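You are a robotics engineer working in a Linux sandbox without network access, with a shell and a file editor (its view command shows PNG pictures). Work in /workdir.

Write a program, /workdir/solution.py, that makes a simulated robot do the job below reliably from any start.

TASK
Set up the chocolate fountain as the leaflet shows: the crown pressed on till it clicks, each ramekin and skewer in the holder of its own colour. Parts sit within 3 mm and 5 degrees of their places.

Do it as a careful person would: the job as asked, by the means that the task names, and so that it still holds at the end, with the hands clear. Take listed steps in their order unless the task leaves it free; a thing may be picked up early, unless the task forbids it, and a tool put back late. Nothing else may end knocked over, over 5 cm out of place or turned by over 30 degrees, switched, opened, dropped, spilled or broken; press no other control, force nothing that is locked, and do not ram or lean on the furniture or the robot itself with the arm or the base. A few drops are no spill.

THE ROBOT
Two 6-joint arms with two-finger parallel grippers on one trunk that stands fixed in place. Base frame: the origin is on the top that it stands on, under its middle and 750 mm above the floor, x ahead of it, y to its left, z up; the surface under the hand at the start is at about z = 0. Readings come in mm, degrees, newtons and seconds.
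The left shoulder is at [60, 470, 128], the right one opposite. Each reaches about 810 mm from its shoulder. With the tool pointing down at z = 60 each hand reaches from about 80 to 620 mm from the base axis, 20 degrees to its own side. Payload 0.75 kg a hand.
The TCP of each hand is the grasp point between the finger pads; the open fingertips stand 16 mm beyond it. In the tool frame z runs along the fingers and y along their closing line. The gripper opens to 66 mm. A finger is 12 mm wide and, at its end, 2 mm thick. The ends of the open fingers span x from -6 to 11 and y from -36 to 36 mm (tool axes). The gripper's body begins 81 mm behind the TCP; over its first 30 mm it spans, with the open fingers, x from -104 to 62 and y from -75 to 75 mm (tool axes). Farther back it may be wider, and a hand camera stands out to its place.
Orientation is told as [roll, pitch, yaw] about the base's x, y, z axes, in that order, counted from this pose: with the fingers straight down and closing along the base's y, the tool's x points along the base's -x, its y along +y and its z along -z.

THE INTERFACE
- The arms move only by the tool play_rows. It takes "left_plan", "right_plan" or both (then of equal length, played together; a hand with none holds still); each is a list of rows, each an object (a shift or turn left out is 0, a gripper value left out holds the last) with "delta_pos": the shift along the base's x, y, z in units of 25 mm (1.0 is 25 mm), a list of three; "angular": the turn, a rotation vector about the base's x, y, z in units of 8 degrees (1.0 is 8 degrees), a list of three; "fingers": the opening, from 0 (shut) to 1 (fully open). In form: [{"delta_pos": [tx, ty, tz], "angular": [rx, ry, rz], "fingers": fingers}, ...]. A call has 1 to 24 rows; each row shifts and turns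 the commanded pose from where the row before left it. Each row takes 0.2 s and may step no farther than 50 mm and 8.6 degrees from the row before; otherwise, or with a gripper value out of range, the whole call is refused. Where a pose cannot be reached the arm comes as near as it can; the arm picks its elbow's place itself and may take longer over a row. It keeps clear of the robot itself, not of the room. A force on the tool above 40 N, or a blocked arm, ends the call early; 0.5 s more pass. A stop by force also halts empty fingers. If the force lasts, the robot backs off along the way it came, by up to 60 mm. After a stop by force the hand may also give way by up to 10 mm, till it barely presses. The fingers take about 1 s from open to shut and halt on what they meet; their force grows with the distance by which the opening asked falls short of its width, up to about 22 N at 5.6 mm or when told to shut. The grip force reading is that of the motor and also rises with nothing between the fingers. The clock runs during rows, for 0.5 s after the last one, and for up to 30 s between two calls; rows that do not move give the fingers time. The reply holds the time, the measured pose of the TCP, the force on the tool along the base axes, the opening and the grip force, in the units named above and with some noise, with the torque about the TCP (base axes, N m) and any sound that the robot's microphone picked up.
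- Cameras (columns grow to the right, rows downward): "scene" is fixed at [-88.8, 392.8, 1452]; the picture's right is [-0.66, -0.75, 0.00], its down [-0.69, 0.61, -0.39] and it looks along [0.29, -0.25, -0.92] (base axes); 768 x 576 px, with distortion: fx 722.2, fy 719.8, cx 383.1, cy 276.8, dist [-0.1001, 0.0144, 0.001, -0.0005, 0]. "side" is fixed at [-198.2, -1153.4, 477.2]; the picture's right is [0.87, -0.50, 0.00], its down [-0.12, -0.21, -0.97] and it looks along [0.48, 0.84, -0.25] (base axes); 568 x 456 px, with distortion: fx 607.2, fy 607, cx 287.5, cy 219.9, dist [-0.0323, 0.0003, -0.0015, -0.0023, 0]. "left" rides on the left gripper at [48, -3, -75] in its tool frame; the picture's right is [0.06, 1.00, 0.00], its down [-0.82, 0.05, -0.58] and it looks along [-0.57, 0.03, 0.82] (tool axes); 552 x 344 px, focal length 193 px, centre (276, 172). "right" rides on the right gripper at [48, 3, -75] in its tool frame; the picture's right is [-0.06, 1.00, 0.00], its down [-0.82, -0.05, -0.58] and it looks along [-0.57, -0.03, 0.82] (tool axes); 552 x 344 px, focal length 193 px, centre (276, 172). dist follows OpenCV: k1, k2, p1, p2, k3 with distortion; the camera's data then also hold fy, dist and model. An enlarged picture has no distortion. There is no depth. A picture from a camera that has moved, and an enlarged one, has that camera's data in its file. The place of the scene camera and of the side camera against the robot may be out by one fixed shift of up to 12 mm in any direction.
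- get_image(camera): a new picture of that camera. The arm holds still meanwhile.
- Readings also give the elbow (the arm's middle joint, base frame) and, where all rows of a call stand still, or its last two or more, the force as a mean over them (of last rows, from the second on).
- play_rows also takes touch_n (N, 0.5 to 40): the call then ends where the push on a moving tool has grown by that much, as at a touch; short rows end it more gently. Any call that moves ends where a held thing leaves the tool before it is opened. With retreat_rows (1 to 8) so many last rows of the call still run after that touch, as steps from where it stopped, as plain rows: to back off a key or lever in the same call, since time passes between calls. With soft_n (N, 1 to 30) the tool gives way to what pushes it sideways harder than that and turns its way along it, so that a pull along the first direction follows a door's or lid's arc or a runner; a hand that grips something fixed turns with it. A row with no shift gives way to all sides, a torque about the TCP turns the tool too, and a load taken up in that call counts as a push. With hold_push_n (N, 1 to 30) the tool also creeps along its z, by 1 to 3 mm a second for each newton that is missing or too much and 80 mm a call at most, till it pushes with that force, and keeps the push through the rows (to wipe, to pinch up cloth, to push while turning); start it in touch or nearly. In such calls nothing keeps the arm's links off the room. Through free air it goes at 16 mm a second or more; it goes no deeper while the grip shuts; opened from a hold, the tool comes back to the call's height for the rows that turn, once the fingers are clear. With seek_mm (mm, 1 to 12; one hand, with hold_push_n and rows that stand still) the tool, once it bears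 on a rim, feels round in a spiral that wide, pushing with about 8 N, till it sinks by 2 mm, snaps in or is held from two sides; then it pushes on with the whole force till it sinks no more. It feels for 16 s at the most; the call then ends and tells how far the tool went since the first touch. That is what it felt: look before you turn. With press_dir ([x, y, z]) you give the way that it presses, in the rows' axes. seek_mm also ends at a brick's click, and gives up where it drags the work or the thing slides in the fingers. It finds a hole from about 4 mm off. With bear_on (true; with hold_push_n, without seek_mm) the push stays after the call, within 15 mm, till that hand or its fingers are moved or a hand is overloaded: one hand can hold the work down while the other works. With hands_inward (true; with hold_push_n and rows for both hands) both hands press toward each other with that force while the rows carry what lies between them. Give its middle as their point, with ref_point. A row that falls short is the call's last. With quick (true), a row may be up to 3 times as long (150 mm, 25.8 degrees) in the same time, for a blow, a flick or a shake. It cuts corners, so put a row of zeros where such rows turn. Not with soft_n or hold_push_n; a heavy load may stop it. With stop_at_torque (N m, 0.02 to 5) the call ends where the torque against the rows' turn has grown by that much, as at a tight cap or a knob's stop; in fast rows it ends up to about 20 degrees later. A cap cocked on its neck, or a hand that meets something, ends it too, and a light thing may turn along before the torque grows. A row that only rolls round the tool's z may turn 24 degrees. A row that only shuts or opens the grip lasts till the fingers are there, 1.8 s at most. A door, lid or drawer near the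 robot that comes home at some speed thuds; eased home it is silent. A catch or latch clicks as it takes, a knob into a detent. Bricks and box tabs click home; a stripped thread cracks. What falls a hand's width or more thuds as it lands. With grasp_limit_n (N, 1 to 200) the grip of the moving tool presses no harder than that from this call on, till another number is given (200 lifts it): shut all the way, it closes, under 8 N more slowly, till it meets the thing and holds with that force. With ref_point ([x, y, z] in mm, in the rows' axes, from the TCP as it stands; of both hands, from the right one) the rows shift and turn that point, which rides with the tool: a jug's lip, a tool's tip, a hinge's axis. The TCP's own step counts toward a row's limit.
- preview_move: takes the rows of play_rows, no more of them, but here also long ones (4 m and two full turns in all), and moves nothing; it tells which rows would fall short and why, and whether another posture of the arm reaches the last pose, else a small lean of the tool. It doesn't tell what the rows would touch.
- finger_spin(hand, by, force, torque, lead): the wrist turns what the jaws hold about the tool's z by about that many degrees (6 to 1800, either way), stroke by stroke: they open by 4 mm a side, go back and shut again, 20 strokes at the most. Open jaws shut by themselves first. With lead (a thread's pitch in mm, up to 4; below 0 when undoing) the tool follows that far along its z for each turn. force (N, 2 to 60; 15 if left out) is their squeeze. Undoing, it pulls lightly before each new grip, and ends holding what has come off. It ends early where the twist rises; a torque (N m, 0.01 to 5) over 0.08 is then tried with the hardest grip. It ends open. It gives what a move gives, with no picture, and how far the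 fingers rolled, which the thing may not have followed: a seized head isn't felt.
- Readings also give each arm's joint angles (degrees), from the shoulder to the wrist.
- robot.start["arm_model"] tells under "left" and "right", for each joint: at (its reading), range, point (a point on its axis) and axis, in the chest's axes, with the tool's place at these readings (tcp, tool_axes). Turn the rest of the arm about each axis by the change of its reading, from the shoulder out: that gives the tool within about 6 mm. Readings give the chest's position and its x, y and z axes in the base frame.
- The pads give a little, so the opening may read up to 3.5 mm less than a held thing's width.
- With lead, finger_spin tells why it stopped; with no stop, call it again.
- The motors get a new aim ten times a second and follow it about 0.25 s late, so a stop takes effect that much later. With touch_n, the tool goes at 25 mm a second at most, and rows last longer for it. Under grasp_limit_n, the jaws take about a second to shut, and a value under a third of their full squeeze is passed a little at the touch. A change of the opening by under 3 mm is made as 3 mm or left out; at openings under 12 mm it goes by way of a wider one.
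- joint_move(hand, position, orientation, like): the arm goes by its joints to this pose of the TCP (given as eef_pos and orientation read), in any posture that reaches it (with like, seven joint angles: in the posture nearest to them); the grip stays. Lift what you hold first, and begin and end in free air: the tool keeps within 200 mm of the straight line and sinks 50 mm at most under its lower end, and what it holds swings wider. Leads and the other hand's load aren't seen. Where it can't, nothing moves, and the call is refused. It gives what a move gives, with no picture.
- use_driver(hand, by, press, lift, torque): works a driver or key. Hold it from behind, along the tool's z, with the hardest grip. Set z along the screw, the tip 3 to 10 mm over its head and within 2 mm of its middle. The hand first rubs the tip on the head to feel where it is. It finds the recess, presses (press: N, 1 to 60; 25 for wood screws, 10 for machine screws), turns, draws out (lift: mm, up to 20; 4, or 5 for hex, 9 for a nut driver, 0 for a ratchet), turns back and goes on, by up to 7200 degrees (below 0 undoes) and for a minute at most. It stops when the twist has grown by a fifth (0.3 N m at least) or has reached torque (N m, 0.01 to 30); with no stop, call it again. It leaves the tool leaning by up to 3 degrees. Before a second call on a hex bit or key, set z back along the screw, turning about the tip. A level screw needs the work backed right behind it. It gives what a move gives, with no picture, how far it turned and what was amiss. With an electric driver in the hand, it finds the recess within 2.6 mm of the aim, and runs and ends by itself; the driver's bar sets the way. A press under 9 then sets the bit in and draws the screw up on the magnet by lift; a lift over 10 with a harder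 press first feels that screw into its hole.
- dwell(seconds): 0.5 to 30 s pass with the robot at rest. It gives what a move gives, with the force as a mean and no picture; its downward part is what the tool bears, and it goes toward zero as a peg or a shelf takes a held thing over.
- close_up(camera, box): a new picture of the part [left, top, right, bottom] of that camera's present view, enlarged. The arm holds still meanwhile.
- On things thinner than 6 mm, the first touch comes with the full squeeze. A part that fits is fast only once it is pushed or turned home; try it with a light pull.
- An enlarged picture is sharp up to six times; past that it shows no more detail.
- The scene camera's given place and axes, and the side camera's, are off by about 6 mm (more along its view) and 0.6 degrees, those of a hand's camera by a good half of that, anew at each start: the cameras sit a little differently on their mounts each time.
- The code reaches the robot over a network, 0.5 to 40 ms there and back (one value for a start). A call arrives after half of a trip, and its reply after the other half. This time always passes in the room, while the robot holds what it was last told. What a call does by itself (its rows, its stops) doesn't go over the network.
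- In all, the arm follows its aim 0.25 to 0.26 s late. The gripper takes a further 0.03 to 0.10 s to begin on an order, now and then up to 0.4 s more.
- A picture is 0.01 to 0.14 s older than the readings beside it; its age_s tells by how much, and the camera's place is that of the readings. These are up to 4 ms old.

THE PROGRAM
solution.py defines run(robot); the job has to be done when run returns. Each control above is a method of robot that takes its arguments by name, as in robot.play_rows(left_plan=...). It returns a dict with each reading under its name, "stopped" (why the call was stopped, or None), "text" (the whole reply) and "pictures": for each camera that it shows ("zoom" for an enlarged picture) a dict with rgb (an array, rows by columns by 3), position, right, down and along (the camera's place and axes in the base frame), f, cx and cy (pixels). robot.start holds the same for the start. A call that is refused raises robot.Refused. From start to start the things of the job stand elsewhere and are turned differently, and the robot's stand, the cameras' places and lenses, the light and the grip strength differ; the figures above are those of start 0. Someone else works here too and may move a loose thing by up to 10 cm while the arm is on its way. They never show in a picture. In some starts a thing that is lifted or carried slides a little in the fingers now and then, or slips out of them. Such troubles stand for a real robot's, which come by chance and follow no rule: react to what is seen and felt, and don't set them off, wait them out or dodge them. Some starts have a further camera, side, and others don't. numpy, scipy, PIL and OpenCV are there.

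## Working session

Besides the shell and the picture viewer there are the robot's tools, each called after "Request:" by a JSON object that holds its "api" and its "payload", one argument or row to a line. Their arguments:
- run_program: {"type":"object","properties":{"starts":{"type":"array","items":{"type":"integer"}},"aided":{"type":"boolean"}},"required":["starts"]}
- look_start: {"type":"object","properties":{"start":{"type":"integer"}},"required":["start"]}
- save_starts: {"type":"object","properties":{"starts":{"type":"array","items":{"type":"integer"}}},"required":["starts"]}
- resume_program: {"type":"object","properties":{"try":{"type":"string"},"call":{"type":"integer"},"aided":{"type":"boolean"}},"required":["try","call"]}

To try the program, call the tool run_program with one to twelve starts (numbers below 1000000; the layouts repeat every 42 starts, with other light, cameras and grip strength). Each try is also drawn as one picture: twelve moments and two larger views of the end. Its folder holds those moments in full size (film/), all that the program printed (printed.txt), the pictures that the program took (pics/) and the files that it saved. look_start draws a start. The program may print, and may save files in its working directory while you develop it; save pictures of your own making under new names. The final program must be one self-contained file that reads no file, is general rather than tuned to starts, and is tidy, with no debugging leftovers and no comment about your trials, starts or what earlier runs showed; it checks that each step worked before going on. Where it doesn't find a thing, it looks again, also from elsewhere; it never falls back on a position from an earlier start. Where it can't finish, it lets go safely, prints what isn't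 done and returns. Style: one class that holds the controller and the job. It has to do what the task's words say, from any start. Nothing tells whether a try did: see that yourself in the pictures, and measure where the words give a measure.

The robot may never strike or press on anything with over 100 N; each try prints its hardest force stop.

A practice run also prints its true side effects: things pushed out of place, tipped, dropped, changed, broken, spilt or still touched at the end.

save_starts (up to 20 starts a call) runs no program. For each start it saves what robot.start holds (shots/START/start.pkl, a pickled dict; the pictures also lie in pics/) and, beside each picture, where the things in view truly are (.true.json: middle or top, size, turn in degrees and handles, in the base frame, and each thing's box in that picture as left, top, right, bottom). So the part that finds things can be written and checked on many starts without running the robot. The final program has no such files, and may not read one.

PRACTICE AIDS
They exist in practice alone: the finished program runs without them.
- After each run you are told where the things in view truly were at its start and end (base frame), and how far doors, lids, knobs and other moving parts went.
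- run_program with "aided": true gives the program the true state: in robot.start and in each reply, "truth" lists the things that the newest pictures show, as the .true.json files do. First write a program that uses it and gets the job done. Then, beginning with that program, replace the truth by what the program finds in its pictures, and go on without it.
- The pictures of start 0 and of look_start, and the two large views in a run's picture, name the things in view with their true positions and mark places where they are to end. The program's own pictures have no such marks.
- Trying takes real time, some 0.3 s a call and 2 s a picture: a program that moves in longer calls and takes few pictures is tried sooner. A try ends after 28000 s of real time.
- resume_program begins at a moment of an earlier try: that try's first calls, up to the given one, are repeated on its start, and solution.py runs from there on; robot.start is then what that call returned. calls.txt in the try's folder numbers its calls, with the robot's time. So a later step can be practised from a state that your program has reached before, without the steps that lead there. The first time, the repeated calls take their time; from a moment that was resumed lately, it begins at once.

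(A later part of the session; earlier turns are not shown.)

View /workdir/dev/m.png

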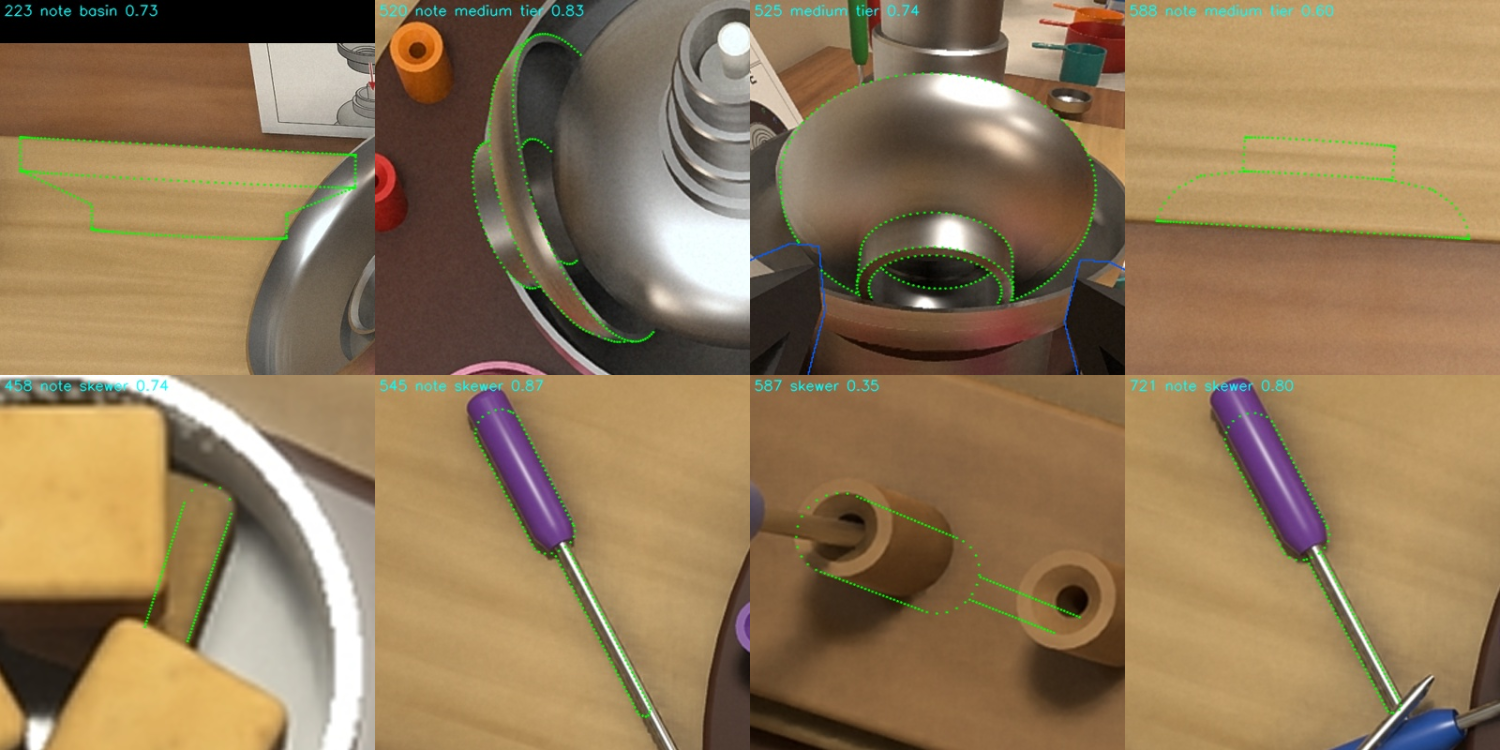

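```bash
cd /workdir/dev; ls; wc -l src/*.py; cat drops.txt; cat mk.sh; cat ed.py
```

```text
__pycache__
a.png
b.png
bundle.py
calib.pkl
common.py
dbg.py
drops.txt
e1.py
e19.py
e2.py
e20.py
e21.py
e22.py
e23.py
e3.py
e4.py
ed.py
harness.py
job.py
lib.py
m.png
m.py
m0.png
m1.png
mk.sh
models0.py
mont.py
o1.txt
o2.txt
plot.py
probe.npz
probe.py
rec.py
replay.py
s.sh
sag.npy
skewers.pkl
src
src_v1
src_v2
t1.py
t10.py
t11.py
t12.py
t13.py
t14.py
t15.py
t16.py
t17.py
t18.py
t19.py
t2.py
t20.py
t21.py
t22.py
t23.py
t24.py
t25.py
t26.py
t27.py
t28.py
t29.py
t3.py
t30.py
t31.py
t32.py
t33.py
t34.py
t35.py
t36.py
t37.py
t38.py
t39.py
t4.py
t40.py
t41.py
t42.py
t5.py
t6.py
t7.py
t8.py
t9.py
vis.py
wrapper.py
   276 src/a_geometry.py
   345 src/b_vision.py
    82 src/c_kinds.py
  1311 src/d_job.py
  2014 total
{14:{'skewer':0,'*':.8},17:{'skewer':0,'*':.8},21:{'skewer':.7},22:{'skewer':.7}}
#!/bin/sh
cd /workdir/dev; cat src/a_geometry.py src/b_vision.py src/c_kinds.py src/d_job.py > job.py; python -c "import job"
def sub(name,*pairs):
    p='/workdir/dev/src/'+name+'.py'; s=open(p).read()
    for a,b in zip(pairs[::2],pairs[1::2]):
        assert s.count(a)==1,(s.count(a),a)
        s=s.replace(a,b)
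    open(p,'w').write(s)
def method(name,first,upto,text):
    p='/workdir/dev/src/'+name+'.py'; s=open(p).read()
    a=s.index(first); b=s.index(upto,a+1); open(p,'w').write(s[:a]+text+s[b:])
```

```bash
cd /workdir/dev; cat src/a_geometry.py
```

```text
"""Sets up the chocolate fountain: ramekins, basin, auger, tower, tiers, crown, skewers.

Every part is a turned solid of known profile.  Its pose is found by fitting that profile's
edges to a picture: roughly with the scene camera, finely with the camera of the hand that
is about to take or place it.  Lengths are in mm, angles in radians unless said otherwise,
and a pose is a 4 x 4 matrix in the base frame whose z is the axis of the part or tool.
"""
import itertools
import math
from functools import lru_cache
from types import SimpleNamespace as Record

import cv2
import numpy as np
from scipy.ndimage import gaussian_filter
from scipy.optimize import least_squares, linear_sum_assignment
from scipy.sparse.csgraph import dijkstra
from scipy.spatial import KDTree
from scipy.spatial.transform import Rotation

DEG = math.pi / 180
UP = np.array([0.0, 0.0, 1.0])


# ---------------------------------------------------------------- rigid motions

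def pose(rotation=np.eye(3), position=(0, 0, 0)):
    rotation, position = np.asarray(rotation), np.asarray(position)
    out = np.zeros(np.broadcast_shapes(rotation.shape[:-2], position.shape[:-1]) + (4, 4))
    out[..., :3, :3], out[..., :3, 3], out[..., 3, 3] = rotation, position, 1
    return out


def turn(axis, angle):
    """Rotation about x, y or z (axis 0, 1 or 2), for one angle or an array of them."""
    i, j = (axis + 1) % 3, (axis + 2) % 3
    out = np.zeros(np.shape(angle) + (3, 3))
    out[..., axis, axis] = 1
    out[..., i, i] = out[..., j, j] = np.cos(angle)
    out[..., j, i] = np.sin(angle)
    out[..., i, j] = -out[..., j, i]
    return out


def from_vector(vector):
    return Rotation.from_rotvec(vector).as_matrix()


def to_vector(rotation):
    return Rotation.from_matrix(rotation).as_rotvec()


def inverse(frame):
    return np.linalg.inv(frame)


def apply(frame, points):
    points = np.asarray(points, float)
    if points.ndim == 1:
        return frame[..., :3, :3] @ points + frame[..., :3, 3]
    return points @ np.swapaxes(frame[..., :3, :3], -1, -2) + frame[..., None, :3, 3]


def shifted(frame, offset):
    return pose(frame[..., :3, :3], frame[..., :3, 3] + offset)


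def twist(motion, centre):
    """The motion given as a shift and a rotation vector about centre."""
    rotation = from_vector(motion[3:6])
    return pose(rotation, centre - rotation @ centre + motion[:3])


def norm(vectors):
    return np.linalg.norm(vectors, axis=-1)


def angle_between(a, b):
    return math.atan2(norm(np.cross(a, b)), a @ b)


def with_axis(frame, axis):
    """The frame, turned about its origin by the shortest way till its z lies along axis."""
    across = np.cross(frame[:3, 2], axis)
    rotation = from_vector(across / max(norm(across), 1e-9) * angle_between(frame[:3, 2], axis))
    return pose(rotation @ frame[:3, :3], frame[:3, 3])


def polar(radius, degrees, z=0.0):
    return np.array([radius * math.cos(degrees * DEG), radius * math.sin(degrees * DEG), z])


def circle(radius, z, count, phase=0.0):
    angle = (np.arange(count) + phase) * 2 * np.pi / count
    return np.stack([radius * np.cos(angle), radius * np.sin(angle), np.full(count, z)], 1)


# ---------------------------------------------------------------- the arms

SHOULDERS = {"left": (60.0, 470.0, 128.0), "right": (60.0, -470.0, 128.0)}
JOINT_SIGNS = {"left": (-1, 1, 1, -1, 1, -1), "right": (1, 1, 1, 1, 1, 1)}
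JOINT_AXES = (2, 1, 1, 2, 1, 2)
LINKS = np.array([[0, 0, 0], [59.55, 0, 300], [0, 0, 200], [0, 0, 100], [0, 0, 104.7], [0, 0, 95.05]])
LOWEST = np.radians([-175, -104, 2, -175, -105, -175])
HIGHEST = np.radians([175, 70, 178, 175, 126, 175])
ELBOW_STRAIGHT = math.atan2(LINKS[1, 0], LINKS[1, 2])
LEAST_STEP = np.radians([0.04, 0.15, 0.10, 0.05, 0.05, 0.10])
DOWNWARD = np.diag([-1.0, 1.0, -1.0])
FULL_OPENING = 66.0
PADS = np.array([3.0, 0.0, 8.0])
# Cross-sections of a finger in the tool frame: z, least x, greatest x, thickness.
FINGER = np.array([(16, -3, 9.5, 2.5), (0, -7, 11.5, 6), (-25, -16, 18, 14), (-50, -27, 27, 24),
                   (-75, -27, 27, 28)])
# Spheres (x, y, z, radius) that cover the gripper's rail, its motor and both camera housings.
GRIPPER = np.array([(x, y, -97, 19) for x in (-9, 13) for y in (-59, -35, -12, 12, 35, 59)]
                   + [(0, 0, -130, 36), (0, 0, -165, 36), (-46, 0, -128, 22), (49, 0, -84, 17)]
                   + [(x, y, z, 21) for x, z in ((-86, -116), (-70, -110)) for y in (-9, 9)])


def chain(shoulder, joints):
    """The tool's pose and the places of shoulder, elbow, forearm and wrist."""
    rotation, place = np.eye(3), np.asarray(shoulder)
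    places = []
    for i, (axis, link) in enumerate(zip(JOINT_AXES, LINKS)):
        rotation = rotation @ turn(axis, joints[..., i])
        place = place + rotation @ link
        places.append(place)
    return pose(rotation, place), places[:4]


def solve(shoulder, tool, near=np.zeros(6)):
    """Joint angles for a tool pose, with the wrist posture nearest to near; NaN out of reach."""
    wrist = tool[..., :3, 3] - (LINKS[4, 2] + LINKS[5, 2]) * tool[..., :3, 2] - shoulder
    upper, fore = norm(LINKS[1]), LINKS[2, 2] + LINKS[3, 2]
    with np.errstate(invalid="ignore"):
        bend = np.arccos((norm(wrist) ** 2 - upper ** 2 - fore ** 2) / (2 * upper * fore))
    waist = np.arctan2(wrist[..., 1], wrist[..., 0])
    lean = (np.arctan2(norm(wrist[..., :2]), wrist[..., 2])
            - np.arctan2(fore * np.sin(bend), upper + fore * np.cos(bend)))
    rest = np.swapaxes(turn(2, waist) @ turn(1, lean + bend), -1, -2) @ tool[..., :3, :3]
    first, second = (np.stack([waist, lean - ELBOW_STRAIGHT, bend + ELBOW_STRAIGHT,
                               np.arctan2(sign * rest[..., 1, 2], sign * rest[..., 0, 2]),
                               sign * np.arccos(np.clip(rest[..., 2, 2], -1, 1)),
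                               np.arctan2(sign * rest[..., 2, 1], -sign * rest[..., 2, 0])], -1)
                     for sign in (1, -1))
    nearer = abs(first - near)[..., 3] <= abs(second - near)[..., 3]
    return np.where(nearer[..., None], first, second)


def lag(joints, way):
    """By how much each joint trails its command, from the arm's weight and the way it last turned."""
    _, (_, elbow, _, wrist) = chain(np.zeros(3), joints)
    outreach = (elbow + wrist) @ polar(1, joints[0] / DEG) / 600
    sag = np.array([0, -0.25 - 0.85 * outreach, -0.55, 0, -0.05, 0])
    friction = np.array([0.12, 0.24 + 0.48 * abs(outreach), 0.38, 0.12, 0.18, 0.12])
    return (sag + friction * way) * DEG


def span(first, second):
    """A length for the way between two postures."""
    ends = [chain(np.zeros(3), joints)[0][..., :3, 3] for joints in (first, second)]
    return np.maximum(norm(ends[1] - ends[0]), 250 * abs(second - first).max(-1))


def strain(joints):
    """How awkward a posture is; infinite where the arm can't take it."""
    bend, wrist = joints[..., 2] - ELBOW_STRAIGHT, abs(joints[..., 4])
    margin = np.minimum(joints - LOWEST, HIGHEST - joints).min(-1)
    cost = (np.maximum(0, 45 - bend / DEG) / 22) ** 2 + (np.maximum(0, 30 - wrist / DEG) / 12) ** 2
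    cost = cost + (joints[..., 3] / 1.3) ** 2 + (joints[..., 5] / 2.5) ** 2 + np.maximum(0, 15 - margin / DEG) / 10
    return np.where((margin > 5 * DEG) & (bend > 15 * DEG) & (wrist > 8 * DEG), cost, np.inf)


@lru_cache(None)
def finger_spheres(opening):
    spheres = []
    for z in (14.7, 9, 2, -6, -15, -25, -37, -50, -66):
        low, high, thick = (np.interp(-z, -FINGER[:, 0], FINGER[:, k]) for k in (1, 2, 3))
        radius = thick / 2
        spheres += [(x, side * (opening / 2 + radius), z, radius) for side in (-1, 1)
                    for x in np.linspace(low + radius, high - radius, 3)]
    return np.array(spheres)


# ---------------------------------------------------------------- the parts

# Profiles: radius, height, how well that circle shows, how well the next wall's outline shows.
PROFILES = {
    "plate": [(0, 0, 0, 0), (137.2, 0, 1, 1), (137.2, 11, .5, 0), (136, 12, 0, 0), (62.8, 12, .5, .7),
              (57, 66.3, .7, .7), (57, 72, 1, 0), (48.3, 72, 1, 0), (45.5, 69, 0, 0), (45.5, 66, .7, 0),
              (2.9, 66, 0, 1), (2.9, 82, 0, 0), (1.8, 84, 0, 0), (0, 84, 0, 0)],
    "ring": [(27, 12, .5, .5), (27, 18, 1, 0), (25.5, 18, .3, 0), (22.5, 15.5, .5, 0), (22.5, 12, 1, 0)],
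    "tube": [(7.8, 12, 1, 1), (7.8, 42, 1, 0), (5.4, 42, .7, 0), (2.4, 39, 1, 0), (2.4, 12, 0, 0)],
    "socket": [(0, 0, 0, 0), (7.8, 0, .7, .7), (7.8, 26, 1, 0), (5.4, 26, 1, 0), (2.4, 23, 0, 0),
               (2.4, 1, 0, 0), (0, 1, 0, 0)],
    "stand": [(0, -12, 0, 0), (42, -12, 0, 0), (42, 0, 0, 0), (0, 0, 0, 0)],
    "plinth": [(0, -12, 0, 0), (28, -12, 0, 0), (28, 0, 0, 0), (0, 0, 0, 0)],
    "ramekin": [(0, 0, 0, 0), (22, 0, .7, .7), (22, 7.6, 0, .5), (27, 12.6, 0, .7), (27, 35, 1, 0),
                (24.8, 35, 1, 0), (24.8, 28, 0, 0), (19, 28, 0, 0), (16, 42, 0, 0), (0, 43, 0, 0)],
    "basin": [(4.4, 0, 0, 0), (44.5, 0, .5, .5), (44.5, 11, 0, .5), (76, 25, .5, .5), (76, 40, 1, 0),
              (74, 40, 1, 0), (74, 26.5, .5, 0), (42, 10, .7, 0), (42, 3.7, .7, 0), (29, 3.7, .7, .5),
              (29, 16, 1, 0), (27.1, 16, 1, 0), (24.6, 13.4, 1, 0), (24.6, 3.7, 1, 0), (4.4, 3.7, 1, 0),
              (4.4, 0, 0, 0)],
    "auger": [(0, 0, 0, 0), (10.3, 0, .7, .7), (10.3, 16, .7, 0), (9.3, 16.2, 0, 0), (9.3, 120, 0, 0),
              (4.4, 121, 0, 0), (4.4, 126, 0, 1), (4.4, 142, 1, 0), (0, 142, 0, 0)],
    "tower": [(12, 0, 0, 0), (24, 0, .5, .5), (24, 53, 1, 0), (23, 54, .7, 0), (21, 54, .7, .5),
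              (21, 81, 1, 0), (20, 82, .7, 0), (18, 82, .7, .5), (18, 106, 1, 0), (17, 107, .7, 0),
              (15, 107, .7, .5), (15, 129, 1, 0), (14, 130, .7, 0), (12, 130, 1, 0), (12, 0, 0, 0)],
    "large tier": [(21.4, 16, 0, 0), (40, 14, 0, 0), (50, 8, 0, 0), (55, 0, 0, 0), (57, 0, .8, .8),
                   (55.6, 5.3, 0, .8), (50.9, 11.2, 0, .8), (40.9, 16.7, 0, .8), (24.6, 19, .8, .8),
                   (24.6, 29, 1, 0), (21.4, 29, 1, 0), (21.4, 16, .8, 0)],
    "medium tier": [(18.4, 13, 0, 0), (32, 11, 0, 0), (39, 6.5, 0, 0), (43, 0, 0, 0), (45, 0, .8, .8),
                    (43.8, 4.6, 0, .8), (40.1, 9.7, 0, .8), (33.5, 13.9, 0, .8), (21.6, 16, .8, .8),
                    (21.6, 26, 1, 0), (18.4, 26, 1, 0), (18.4, 13, .8, 0)],
    "small tier": [(15.4, 11, 0, 0), (25, 9, 0, 0), (29, 5.5, 0, 0), (32, 0, 0, 0), (34, 0, .8, .8),
                   (33.5, 3.4, 0, .8), (31.1, 8, 0, .8), (26.6, 12.1, 0, .8), (18.6, 14, .8, .8),
                   (18.6, 24, 1, 0), (15.4, 24, 1, 0), (15.4, 11, .8, 0)],
    "crown": [(15.2, 9.4, 0, 0), (15.2, 0, 1, 0), (18.3, 0, .8, .7), (18.3, 11.5, .7, .7), (25.3, 17, .7, .7),
              (25.3, 27, 1, 0), (22.7, 27, 1, 0), (22.7, 18.6, .7, 0), (15.6, 12.4, .7, 0),
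              (11.3, 12.4, 1, 0), (11.3, 9.4, .7, 0), (15.2, 9.4, 0, 0)],
    "skewer": [(0, 0, 0, 1), (1.9, 3.2, 0, 1), (1.9, 78.8, 0, 1), (6, 81.3, .7, 1), (6, 126, 0, 1),
               (5.2, 127.6, 0, 1), (3.5, 128, 0, 0), (0, 128, 0, 0)],
}
FLIGHT = Record(radius=10.5, low=19.0, high=123.0, pitch=17.33, thickness=1.5)
RINGS = [polar(105, degrees) for degrees in (136, 180, 224)]
TUBES = [polar(120, degrees) for degrees in (86, 65, 44, -44, -65, -86)]
SOCKET_PITCH = 39
SOCKETS = [np.array([0, SOCKET_PITCH * (2.5 - k), 0]) for k in range(6)]


def solid(name, at=(0, 0, 0)):
    profile = np.array(PROFILES[name], float)
    middle = np.array([0, 0, (profile[:, 1].min() + profile[:, 1].max()) / 2])
    radius = np.hypot(profile[:, 0], profile[:, 1] - middle[2]).max()
    return Record(name=name, profile=profile, at=np.array(at, float), middle=middle, radius=radius)


SHAPES = {name: [solid(name)] for name in PROFILES}
SHAPES["base"] = [solid("plate")] + [solid("ring", at) for at in RINGS] + [solid("tube", at) for at in TUBES]
SHAPES["rack"] = [solid(name, at) for at in SOCKETS for name in ("socket", "plinth")]
SHAPES["full rack"] = [solid(name, at) for at in SOCKETS for name in ("socket", "skewer")]


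@lru_cache(None)
def distance_field(name):
    """Distance from the solid over radius and height: half-millimetre cells from z = -60 on."""
    cells = np.rint((np.array(PROFILES[name])[:, :2] + (0, 60)) * 2).astype(np.int32)
    free = np.ones(cells.max(0)[::-1] + 120, np.uint8)
    cv2.fillPoly(free, [cells], 0)
    return cv2.distanceTransform(free, cv2.DIST_L2, cv2.DIST_MASK_PRECISE) / 2


def distance_from(shape, frame, points):
    """Distance of each point from the shape, or 60 where it is farther off."""
    out = np.full(len(points), 60.0)
    for item in shape:
        offset = points - apply(frame, item.at + item.middle)
        near = np.flatnonzero(np.einsum("ij,ij->i", offset, offset) < (item.radius + 50) ** 2)
        local = offset[near] @ frame[:3, :3] + item.middle
        field = distance_field(item.name)
        row = np.clip(local[:, 2] * 2 + 120.5, 0, field.shape[0] - 1).astype(int)
        column = np.minimum(norm(local[:, :2]) * 2 + 0.5, field.shape[1] - 1).astype(int)
        out[near] = np.minimum(out[near], field[row, column])
    return out


@lru_cache(None)
def surface_points(name):
    profile = np.array(PROFILES[name], float)[:, :2]
    along = np.r_[0, np.cumsum(norm(np.diff(profile, axis=0)))]
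    corners = (np.array(PROFILES[name])[:, 3] > 0) | (profile[:, 1] == profile[:, 1].max())
    stations = np.unique(np.r_[along[corners], np.arange(0, along[-1], 18)])
    rings = [(np.interp(s, along, profile[:, 0]), np.interp(s, along, profile[:, 1])) for s in stations]
    return np.concatenate([circle(r, z, int(np.clip(r / 2.5, 4, 16))) for r, z in rings])
```

```bash
cd /workdir/dev; cat src/b_vision.py src/c_kinds.py
```

```text
# ---------------------------------------------------------------- fitting shapes to pictures

def solid_edges(item, eye, gap):
    """Points on a solid's creases and outline as seen from eye, their directions and weights."""
    eye, profile = eye - item.at, item.profile
    away, bearing = max(norm(eye[:2]), 1e-6), math.atan2(eye[1], eye[0])
    found = [(np.zeros((0, 3)), np.zeros((0, 3)), 0)]
    for i, (r, z, crease, wall) in enumerate(profile):
        rounded = 0 < i < len(profile) - 1 and wall and profile[i - 1, 3]
        if r and (crease or rounded):
            points = circle(r, z, int(np.clip(2 * np.pi * r / gap, 10, 150)), 0.37 * i)
            if not crease:
                outward = points[:, :2] @ eye[:2] / r - r
                before, after = (dz * outward - dr * (eye[2] - z)
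                                 for dr, dz in np.diff(profile[i - 1:i + 2, :2], axis=0))
                points = points[before * after < 0]
            found.append((points, points[:, [1, 0, 2]] * (-1, 1, 0), crease or wall))
        if wall:
            dr, dz = profile[i + 1, :2] - (r, z)
            cosine = (r - dr / dz * (z - eye[2])) / away
            count = max(1, round(math.hypot(dr, dz) / gap))
            along = (np.arange(count)[:, None] + 0.5) / count
            for side in (-1, 1) if abs(cosine) < 1 else ():
                degrees = (bearing + side * math.acos(cosine)) / DEG
                direction = polar(dr, degrees, dz)
                found.append((polar(r, degrees, z) + along * direction, np.tile(direction, (count, 1)), wall))
    if item.name == "auger":
        angle = np.arange(0, (FLIGHT.high - FLIGHT.low) / FLIGHT.pitch * 2 * np.pi, gap / FLIGHT.radius)
        x, y, rise = FLIGHT.radius * np.cos(angle), FLIGHT.radius * np.sin(angle), FLIGHT.pitch / (2 * np.pi)
        for drop, weight in ((0, 1), (FLIGHT.thickness, 0.5)):
            found.append((np.c_[x, y, FLIGHT.low + rise * angle - drop], np.c_[-y, x, 0 * x + rise], weight))
    points, directions, weights = zip(*found)
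    return (np.concatenate(points) + item.at, np.concatenate(directions),
            np.repeat(weights, [len(p) for p in points]))


def hidden(bodies, eye, points):
    """Which of the points the bodies, each a shape and its pose, hide from eye."""
    out = np.zeros(len(points), bool)
    length = norm(eye - points)
    rays = (eye - points) / length[:, None]
    for shape, frame in bodies:
        for item in shape:
            offset = points - apply(frame, item.at + item.middle)
            nearest = np.clip(-(offset * rays).sum(1), 0, length)
            near = np.flatnonzero(~out & (norm(offset + nearest[:, None] * rays) < item.radius))
            if not len(near):
                continue
            start, ray = offset[near] @ frame[:3, :3] + item.middle, rays[near] @ frame[:3, :3]
            r, z = item.profile[:-1, :2].T
            dr, dz = np.diff(item.profile[:, :2], axis=0).T
            dz = np.where(abs(dz) < 1e-2, 1e-2, dz)
            u, v = r + dr / dz * (start[:, 2:] - z), dr / dz * ray[:, 2:]
            a = (ray[:, :2] ** 2).sum(1)[:, None] - v * v + 1e-12
            b = (start[:, :2] * ray[:, :2]).sum(1)[:, None] - u * v
            square = b * b - a * ((start[:, :2] ** 2).sum(1)[:, None] - u * u)
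            for sign in (-1, 1):
                reach = (sign * np.sqrt(abs(square)) - b) / a
                share = (start[:, 2:] + reach * ray[:, 2:] - z) / dz
                out[near] |= ((square > 1e-6) & (reach > 1) & (reach < length[near, None])
                              & (share >= 0) & (share <= 1)).any(1)
    return out


def camera_pose(picture):
    left, _, right = np.linalg.svd(np.stack([picture[k] for k in ("right", "down", "along")], 1))
    return pose(left @ right, picture["position"])


def make_view(picture, frame, lens=1.0):
    """A picture without distortion, with its camera's pose and its edges' strength and direction."""
    image = picture["rgb"].astype(np.float32)
    level = cv2.GaussianBlur(image.mean(2), (0, 0), 6) + 25
    mean = image.mean(2, keepdims=True)
    vivid = cv2.GaussianBlur(2 * image - mean, (0, 0), 1.2)
    gx, gy = cv2.Sobel(vivid, cv2.CV_32F, 1, 0) / 8, cv2.Sobel(vivid, cv2.CV_32F, 0, 1) / 8
    xx, xy, yy = (cv2.GaussianBlur(np.einsum("ijk,ijk->ij", a, b) / 3, (0, 0), 0.8)
                  for a, b in ((gx, gx), (gx, gy), (gy, gy)))
    strength, angle = np.sqrt(np.hypot(xx - yy, 2 * xy)) / level, np.arctan2(2 * xy, xx - yy) / 2
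    y, x = np.indices(strength.shape, np.float32)
    crest = np.all([strength >= cv2.remap(strength, x + side * np.cos(angle), y + side * np.sin(angle),
                                          cv2.INTER_LINEAR) for side in (-1, 1)], 0)
    noise = max(4 * float(np.median(strength)), 0.008)
    return Record(frame=frame, focal=picture["f"] * lens, size=np.array(image.shape[1::-1]), rgb=picture["rgb"],
                  centre=np.array([picture["cx"], picture["cy"]]) - 0.5, level=level, noise=noise,
                  smooth=cv2.GaussianBlur(2 * image - mean, (0, 0), 0.8), angle=angle, maps={},
                  ridge=crest * strength ** 2 / (strength ** 2 + noise ** 2), mask=np.zeros(level.shape, np.uint8))


def pixels(view, points):
    """Where points given in the camera's frame show."""
    return points[..., :2] * (view.focal / np.maximum(points[..., 2:], 1)) + view.centre.astype(points.dtype)


def in_picture(view, points):
    """Which of the points, given in the camera's frame, fall on an unmasked part of the picture."""
    where = pixels(view, points)
    x, y = np.clip(where, 0, view.size - 1).astype(int).T
    return (where > 3).all(1) & (where < view.size - 4).all(1) & (view.mask[y, x] == 0)


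def edge_maps(view, spread):
    """For twelve directions: whether such an edge lies within spread pixels, less the clutter."""
    if spread not in view.maps:
        kernel = cv2.getStructuringElement(cv2.MORPH_ELLIPSE, (2 * spread + 1,) * 2)
        maps = np.zeros((12,) + view.ridge.shape, np.int8)
        rows, columns = np.nonzero(view.ridge * (view.mask == 0))
        for k in range(12):
            off = abs((view.angle[rows, columns] - k * np.pi / 12 + np.pi / 2) % np.pi - np.pi / 2)
            edges = np.zeros(view.ridge.shape, np.uint8)
            edges[rows, columns] = 100 * view.ridge[rows, columns] * np.clip(1.6 - off / 0.2, 0, 1)
            near = cv2.GaussianBlur(cv2.dilate(edges, kernel), (0, 0), 0.7 * spread)
            maps[k] = near - np.float32(0.6) * cv2.blur(near, (25 + 3 * spread,) * 2)
        view.maps[spread] = maps
    return view.maps[spread]


def visible_edges(view, bodies, others=(), gap=7, most=600, cropped=True):
    """Points of the bodies' visible edges about gap pixels apart, in the camera's frame."""
    eye, found = view.frame[:3, 3], []
    for shape, frame in bodies:
        local = apply(inverse(frame), eye)
        for item in shape:
            points, directions, weights = solid_edges(
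                item, local, gap * norm(local - item.at - item.middle) / view.focal)
            found.append((apply(frame, points), directions @ frame[:3, :3].T, weights))
    world, directions, weights = (np.concatenate(x) for x in zip(*found))
    points = (world - eye) @ view.frame[:3, :3]
    keep = np.flatnonzero(points[:, 2] > 15)
    if cropped:
        keep = keep[in_picture(view, points[keep])]
    keep = keep[~hidden(list(bodies) + list(others), eye, world[keep])]
    if len(keep) > most:
        keep = keep[np.linspace(0, len(keep) - 1, most).astype(int)]
    normals = np.cross(points[keep], directions[keep] @ view.frame[:3, :3])
    return Record(points=points[keep], normals=normals / (norm(normals[:, :2])[:, None] + 1e-9),
                  weights=weights[keep], world=world[keep])


def sensitivity(view, edges, centre):
    """Pixels by which each edge moves across itself per shift, turn about centre and focal change."""
    across = edges.normals * (view.focal / edges.points[:, 2:])
    world = across @ view.frame[:3, :3].T
    return np.c_[world, np.cross(edges.world - centre, world), (across * edges.points)[:, :2].sum(1)]


def edge_support(view, edges, points, spread):
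    """How well each set of moved edge points lies on edges of the picture."""
    direction = np.rint(np.arctan2(edges.normals[:, 1], edges.normals[:, 0]) * 12 / np.pi).astype(np.int32) % 12
    where = (pixels(view, points) + 0.5).astype(np.int32)
    x, y = where[..., 0], where[..., 1]
    width, height = (int(n) for n in view.size)
    found = edge_maps(view, spread).take((direction * height + y) * width + x, mode="clip")
    found *= (x >= 0) & (x < width) & (y >= 0) & (y < height)
    return found @ (edges.weights / edges.weights.sum() / 100).astype(np.float32)


def peaks(places, scores, count, apart):
    """Indices of the best scores whose places lie apart."""
    scores, chosen = scores.copy(), []
    while len(chosen) < count and scores.max(initial=-np.inf) > -np.inf:
        chosen.append(scores.argmax())
        scores[norm(places - places[chosen[-1]]) < apart] = -np.inf
    return chosen


def coarse_motions(view, edges, centre, doubt):
    """The few motions within the doubt that best lay the edges on those of the picture."""
    rng = np.random.default_rng(0)
    root = np.linalg.cholesky(doubt)
    moves = sensitivity(view, edges, centre)[:, :6] @ root
    power, axes = np.linalg.eigh(moves.T @ moves / len(moves))
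    width, root = np.sqrt(np.maximum(power, 1e-9)), root @ axes
    spreads = [s for s in (12, 6, 3, 2) if s <= max(3, width.max() / 1.5)]
    to_camera, arms = inverse(view.frame), (edges.world - centre).astype(np.float32)

    def rate(guesses, spread):
        motions = guesses @ root.T
        rotations = np.swapaxes(to_camera[:3, :3] @ from_vector(motions[:, 3:]), 1, 2).astype(np.float32)
        points = arms @ rotations + apply(to_camera, centre + motions[:, :3]).astype(np.float32)[:, None]
        return edge_support(view, edges, points, spread) - 0.004 * (guesses ** 2).sum(1)

    count = int(np.clip(30 * np.prod(np.maximum(2 * width / spreads[0], 1)), 500, 8000))
    guesses = rng.normal(size=(count, 6)) * np.where(width > spreads[0], 1.1, 0.5)
    guesses[0] = 0
    guesses = guesses[peaks(guesses * width, rate(guesses, spreads[0]), 20, spreads[0])]
    for spread in spreads:
        for shrink in (1, 0.7, 0.5):
            steps = rng.normal(size=(len(guesses), 36, 6)) * np.minimum(spread * shrink / width, 0.5)
            steps[:, 0] = 0
            scores = rate((guesses[:, None] + steps).reshape(-1, 6), spread).reshape(len(guesses), -1)
            guesses = guesses + steps[np.arange(len(guesses)), scores.argmax(1)]
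        guesses = guesses[peaks(guesses * width, scores.max(1), max(4, len(guesses) // 2), spread / 2)]
    return guesses[:3] @ root.T


def crossings(view, edges, reach):
    """Offsets and strengths of the five strongest picture edges across each edge point."""
    where, across = pixels(view, edges.points), edges.normals[:, :2]
    offsets = np.arange(-reach - 1, reach + 1.01, 0.5)
    colours = 0
    for aside in (-2, 0, 2):
        line = (where + aside * across[:, ::-1] * (-1, 1))[:, None] + offsets[:, None] * across[:, None]
        colours = colours + cv2.remap(view.smooth, line.astype(np.float32), None, cv2.INTER_LINEAR,
                                      borderMode=cv2.BORDER_REPLICATE) / 3
    slope = np.sqrt(((colours[:, 2:] - colours[:, :-2]) ** 2).mean(2))
    slope /= view.level[where[:, 1].astype(int), where[:, 0].astype(int), None]
    before, here, after = slope[:, :-2], slope[:, 1:-1], slope[:, 2:]
    crest = (here > before) & (here >= after)
    offsets = offsets[2:-2] + 0.25 * crest * (before - after) / np.minimum(before - 2 * here + after, -1e-9)
    strengths = crest * here ** 2 / (here ** 2 + view.noise ** 2)
    best = np.argsort(-strengths, 1)[:, :5]
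    return np.take_along_axis(offsets, best, 1), np.take_along_axis(strengths, best, 1)


def refine(view, bodies, others, centre, prior, motion):
    """Robust least squares on the edges' offsets, from a motion that is nearly right."""
    motion = np.r_[motion, 0.0]
    for widths in ((3, 2), (1.2, 0.8)):
        move = twist(motion, centre)
        edges = visible_edges(view, [(shape, move @ frame) for shape, frame in bodies], others)
        if len(edges.points) < 12:
            return Record(move=np.eye(4), motion=motion, score=0.0, merit=0.0, edges=edges)
        moves = sensitivity(view, edges, centre + motion[:3])
        offsets, strengths = crossings(view, edges, int(2.5 * widths[0] + 2))
        offsets, step = offsets - moves[:, 6:] * motion[6], np.zeros(7)
        for width in np.repeat(widths, 4):
            likely = strengths * np.exp(-0.5 * ((offsets - (moves @ step)[:, None]) / width) ** 2)
            total = likely.sum(1) + 1e-9
            weights = 0.3 * edges.weights * total / (total + 0.25) / width ** 2
            knowledge = moves.T @ (moves * weights[:, None]) + prior
            step = np.linalg.solve(knowledge, moves.T @ (weights * (likely * offsets).sum(1) / total) - prior @ motion)
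        motion = np.r_[motion[:3] + step[:3], to_vector(from_vector(step[3:6]) @ from_vector(motion[3:6])),
                       motion[6] + step[6]]
    hits = (strengths * np.exp(-0.5 * (offsets - (moves @ step)[:, None]) ** 2)).max(1)
    score = float(hits @ edges.weights / edges.weights.sum())
    return Record(move=twist(motion, centre), motion=motion, score=score, doubt=inverse(knowledge),
                  merit=score - 0.003 * motion @ prior @ motion, edges=edges)


def locate(view, bodies, centre, doubt, others=(), lens_doubt=1e-5):
    """The rigid move that lays the bodies on the picture; score is the share of edges found."""
    prior = np.diag(np.r_[np.zeros(6), lens_doubt ** -2])
    prior[:6, :6] = inverse(doubt)
    edges = visible_edges(view, bodies, others, gap=9, most=200)
    starts = coarse_motions(view, edges, centre, doubt) if len(edges.points) >= 10 else [np.zeros(6)]
    return max((refine(view, bodies, others, centre, prior, start) for start in starts), key=lambda fit: fit.merit)


def doubt_of(frame, shift, tilt, spin=0.1):
    """Covariance of a pose: shift in mm along the base's axes, tilt and spin of its axis in degrees."""
    doubt = np.diag(np.r_[np.ones(3) * shift, np.zeros(3)] ** 2)
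    doubt[3:, 3:] = frame[:3, :3] @ np.diag(np.radians([tilt, tilt, spin]) ** 2) @ frame[:3, :3].T
    return doubt


def scan(view, shape, frames, half, step, count=3):
    """Slides the shape in each of the poses over a square; gives the best scores and poses for each."""
    ticks = np.arange(-half, half + step / 2, step)
    grid = np.array([(x, y, 0) for x in ticks for y in ticks], float)
    slides, found = (grid @ view.frame[:3, :3]).astype(np.float32), []
    for frame in frames:
        edges = visible_edges(view, [(shape, frame)], gap=6, most=80 if len(shape) == 1 else 200, cropped=False)
        if len(edges.points) >= 12:
            spread = max(2, round(0.55 * step * view.focal / edges.points[:, 2].mean()))
            scores = edge_support(view, edges, edges.points.astype(np.float32) + slides[:, None], spread)
            found += [(scores[k], shifted(frame, grid[k])) for k in peaks(grid, scores, count, 30)]
    return found


def odd_spots(plans):
    """Oddness and place of spots with rare colours; each plan is a view, a grid 2 mm fine and its free points."""
    counts, sorted_plans, found = np.zeros((48, 48, 48)), [], []
    for view, grid, free in plans:
        where = pixels(view, apply(inverse(view.frame), grid)).astype(np.float32)
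        covered = cv2.remap(view.mask, where, None, cv2.INTER_NEAREST, borderValue=1) | ~free
        logs = np.log(cv2.remap(cv2.GaussianBlur(view.rgb, (0, 0), 1.5), where, None, cv2.INTER_LINEAR) + 12.0)
        cells = np.clip(logs @ [[20, 0, 1.3], [-20, 14, 1.3], [0, -14, 1.3]] + (24, 24, 0), 0, 47).astype(int)
        free = cv2.dilate(covered, np.ones((5, 5))) == 0
        np.add.at(counts, tuple(cells[free].T), 1)
        sorted_plans.append((grid, free, cells))
    shares = gaussian_filter(counts, 0.8) / max(counts.sum(), 1)
    for grid, free, cells in sorted_plans:
        oddness = cv2.GaussianBlur(free / (1 + (shares[tuple(np.moveaxis(cells, -1, 0))] / 0.0008) ** 2), (0, 0), 6)
        summits = (oddness == cv2.dilate(oddness, np.ones((15, 15)))) & (oddness > 0.1)
        found += [(oddness[i, j], grid[i, j]) for i, j in np.argwhere(summits[12:-12, 12:-12]) + 12]
    places, strengths = (np.array([spot[k] for spot in found]) for k in (1, 0))
    return [found[k] for k in peaks(places, strengths, 14, 30)]


def changes(before, after):
    """For each pixel of two views from one place, how surely a thing has come or gone; shadows count little."""
    first, second = (np.log(cv2.GaussianBlur(view.rgb.astype(np.float32), (0, 0), 1) + 20) for view in (before, after))
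    step = second - first - np.median(second - first, (0, 1))
    grey = step.mean(2)
    strength = 2 * norm(step - grey[..., None]) + abs(grey - cv2.GaussianBlur(grey, (0, 0), 3)) + 0.2 * abs(grey)
    return np.clip(strength / max(4 * np.median(strength), 0.1) - 0.7, 0, 1) * ((before.mask | after.mask) == 0)


def changed_share(before, after, points):
    """The share of those points that both views show that lie on changes; 1 if they show hardly any."""
    local = apply(inverse(after.frame), points)
    x, y = pixels(after, local[in_picture(before, local) & in_picture(after, local)]).astype(int).T
    return cv2.dilate(changes(before, after), np.ones((7, 7)))[y, x].mean() if len(x) > 0.3 * len(points) else 1


def cover(view, points):
    """Masks the convex hull of points given in the camera's frame."""
    corners = np.clip(pixels(view, points), -5000, 5000).astype(np.int32)
    cv2.fillConvexPoly(view.mask, cv2.convexHull(corners), 1)


def shaft_end(view, frame):
    """Where, along the axis of a skewer at frame, its tip really shows; None if that isn't plain."""
    local, heights = inverse(view.frame) @ frame, np.arange(45, -32, -0.5)
    side = np.cross(local[:3, 2], local[:3, 3])
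    across = np.arange(-5, 5.1, 0.5)[:, None] * side / norm(side)
    where = pixels(view, apply(local, heights[:, None] * UP)[:, None] + across).astype(np.float32)
    strip = cv2.blur(cv2.remap(view.smooth, where, None, cv2.INTER_LINEAR), (1, 5))
    slope = norm(strip[:, 2:] - strip[:, :-2]) / (abs(strip).mean((1, 2)) + 25)[:, None]
    beside = np.minimum(slope[:, :3].mean(1), slope[:, -3:].mean(1))
    contrast = np.sort(slope[:, 4:-4], 1)[:, -6:].mean(1) - 1.5 * beside
    gain = np.cumsum(np.clip(contrast / max(np.percentile(contrast[:50], 40), 0.02), 0, 0.6) - 0.3)
    gaps = np.flatnonzero(np.maximum.accumulate(gain) - gain > 1.2)
    if len(gaps) and heights[gaps[0]] < 25 and (where[gaps[0]] > 0).all() and (where[gaps[0]] < view.size).all():
        return heights[gain[:gaps[0]].argmax()] + 2.3
    return None


def colour_at(view, points, bodies):
    """Median chromaticity of those points that are in sight."""
    local = apply(inverse(view.frame), points)
    clear = in_picture(view, local) & ~hidden(bodies, view.frame[:3, 3], points)
    x, y = np.rint(pixels(view, local[clear])).astype(int).T
    rgb = view.rgb[y, x] + 1.0
    return np.median(rgb / rgb.sum(1, keepdims=True), 0) if len(rgb) else np.full(3, 1 / 3)



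def likeness(colours, wanted):
    """How well two sets of colours pair off, from 0 to 1, whatever their cast and strength."""
    colours, wanted = colours - colours.mean(0), wanted - wanted.mean(0)
    products, sizes = colours @ wanted.T, (norm(colours.ravel()), norm(wanted.ravel()))
    return products[linear_sum_assignment(-products)].sum() / (sizes[1] * max(sizes[0], 0.7 * sizes[1]))

# ---------------------------------------------------------------- the job

def kind(width, low, depth, lean, lift, rests=(), seat=None, gates=(), leans=(-90, 90), high=None):
    """How a kind of part is held, found and fitted.

    width: across the place where it is gripped; low: height on it of the fingers' lowest corner;
    depth: how far the fingertips reach past its axis; lean: the tool's best angle to that axis;
    lift: how far it is raised to come free; rests: tilts in which it may lie about;
    seat: height of its foot over the base's;
    gates: for each narrow place on the way down, the height over the seat at which it is met,
    the height on the part that meets it, and how nearly it has to be hit;
    leans: the least and greatest lean; high: what low is for a part that is taken upside down.
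    """
    return Record(width=width, low=low, depth=depth, lean=lean, lift=lift, rests=rests, seat=seat, gates=gates,
                  rise=gates[0][0] + 22 if gates else 0, leans=leans, high=high)


KINDS = {
    "ramekin": kind(54, 16, 13, 15, 30, (0, 22, 45, 69, 90), 12, [(6, 0, 1.0)], (-150, 150), 33),
    "basin": kind(58, 6, 7, 10, 30, (0, 8), 66, [(18, 0, 0.8), (6, 0, 0.9)]),
    "auger": kind(9, 126, 10, 20, 35, (0, 90), 70, [(14, 0, 0.8)]),
    "tower": kind(42, 59, 13, 45, 30, (0, 87), 70, [(142, 0, 2.0), (124, 0, 0.9), (12, 0, 0.9)]),
    "large tier": kind(49.2, 20.3, 5, 20, 30, (0, 12), 109.2, [(87, 16, 2.5), (52, 16, 1.5), (27, 16, 0.6)]),
    "medium tier": kind(43.2, 17.3, 5, 20, 30, (0, 13), 140, [(59, 13, 2.5), (47, 13, 1.5), (24, 13, 0.6)]),
    "small tier": kind(37.2, 15.3, 5, 20, 30, (0, 15), 167, [(34, 11, 2.5), (22, 11, 0.6)]),
    "crown": kind(50.6, 10, 9, 20, 30, (0, 25, 46, 68, 88), 191, [(21, 0, 2.5), (9, 0, 0.6)], (-150, 150), 24.5),
    "skewer": kind(12, 105, 13, 17, 44, (0, 90), 12, [(30, 0, 1.2)], (5, 30)),
}
# Grips by which a skewer is passed from hand to hand.
BY_THE_NECK, BY_THE_END = kind(12, 82, 9, 75, 44), kind(12, 110, 9, 60, 44)
ORDER = tuple(KINDS)
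ON_THE_TOWER = ORDER[4:8]
# Holders on the base: their places, and radius and height of a circle that shows their colour.
HOLDERS = {"ramekin": (RINGS, 25.8, 18.1), "skewer": (TUBES, 6.6, 42.1)}
BOARD_TOP = 12.0
# Corners of the board and the table, from the middle of the skewers' rack; x of the table's edge behind the mast.
BOARD = (np.array([-277.0, -143.0]), np.array([33.0, 702.0]))
TABLE = (np.array([-520.0, -320.0]), np.array([130.0, 870.0]))
NEAR_EDGE = -45
WORKSPACE = [np.array([x, y, BOARD_TOP]) for x in (20, 260, 500) for y in (-440, -200, 40, 280, 500)]
CELL = 127
# Room that the hand leaves to other things: as a rule, and where a part can't be got at otherwise.
GAPS = (2.5, -1, -4)
# Shares of a shape's edges that a fit must find: where it is expected, where it is sought, to end a search.
FOUND, LIKELY, CERTAIN = 0.42, 0.5, 0.7
# Views of the base for calibrating: bearing, lean and roll of the tool, aim past its middle, least distance.
LOOKOUTS = [(0, 5, 0, 0, 300), (-35, 20, 0, 0, 300), (-20, 30, 70, 0, 300), (0, 40, 110, 0, 280),
            (0, 25, 30, 0, 280), (15, -10, 0, 0, 280), (40, 20, 0, 0, 300), (20, 30, -70, 0, 300),
            (0, 40, -110, 0, 280), (0, 25, 0, 110, 220), (20, 15, 0, 70, 180), (0, 5, 0, 60, 180)]


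def among(thing, things):
    return any(thing is other for other in things)


def missing(parts):
    """One of each kind of the parts whose place isn't known."""
    return {part.kind: part for part in parts if part.frame is None}


def bodies(things):
    return [(SHAPES[thing.kind], thing.frame) for thing in things]


def middle(name, frame):
    return apply(frame, SHAPES[name][0].middle)


def outline(part):
    return apply(part.frame, surface_points(part.kind))


def colour_of(fit):
    """The colour of a fitted ramekin's rim or skewer's handle."""
    if fit.kind == "ramekin":
        points = apply(fit.frame, circle(25.9, 35.1, 60) if fit.frame[2, 2] > 0.6 else circle(27.1, 24, 60))
        points = points[np.argsort(points[:, 2])[40:]]
    else:
        points = apply(fit.frame, np.r_[circle(5.6, 126.8, 16), circle(3, 128.1, 16), circle(6.1, 105, 16)])
    return colour_at(fit.view, points, [(SHAPES[fit.kind], fit.frame)])
```

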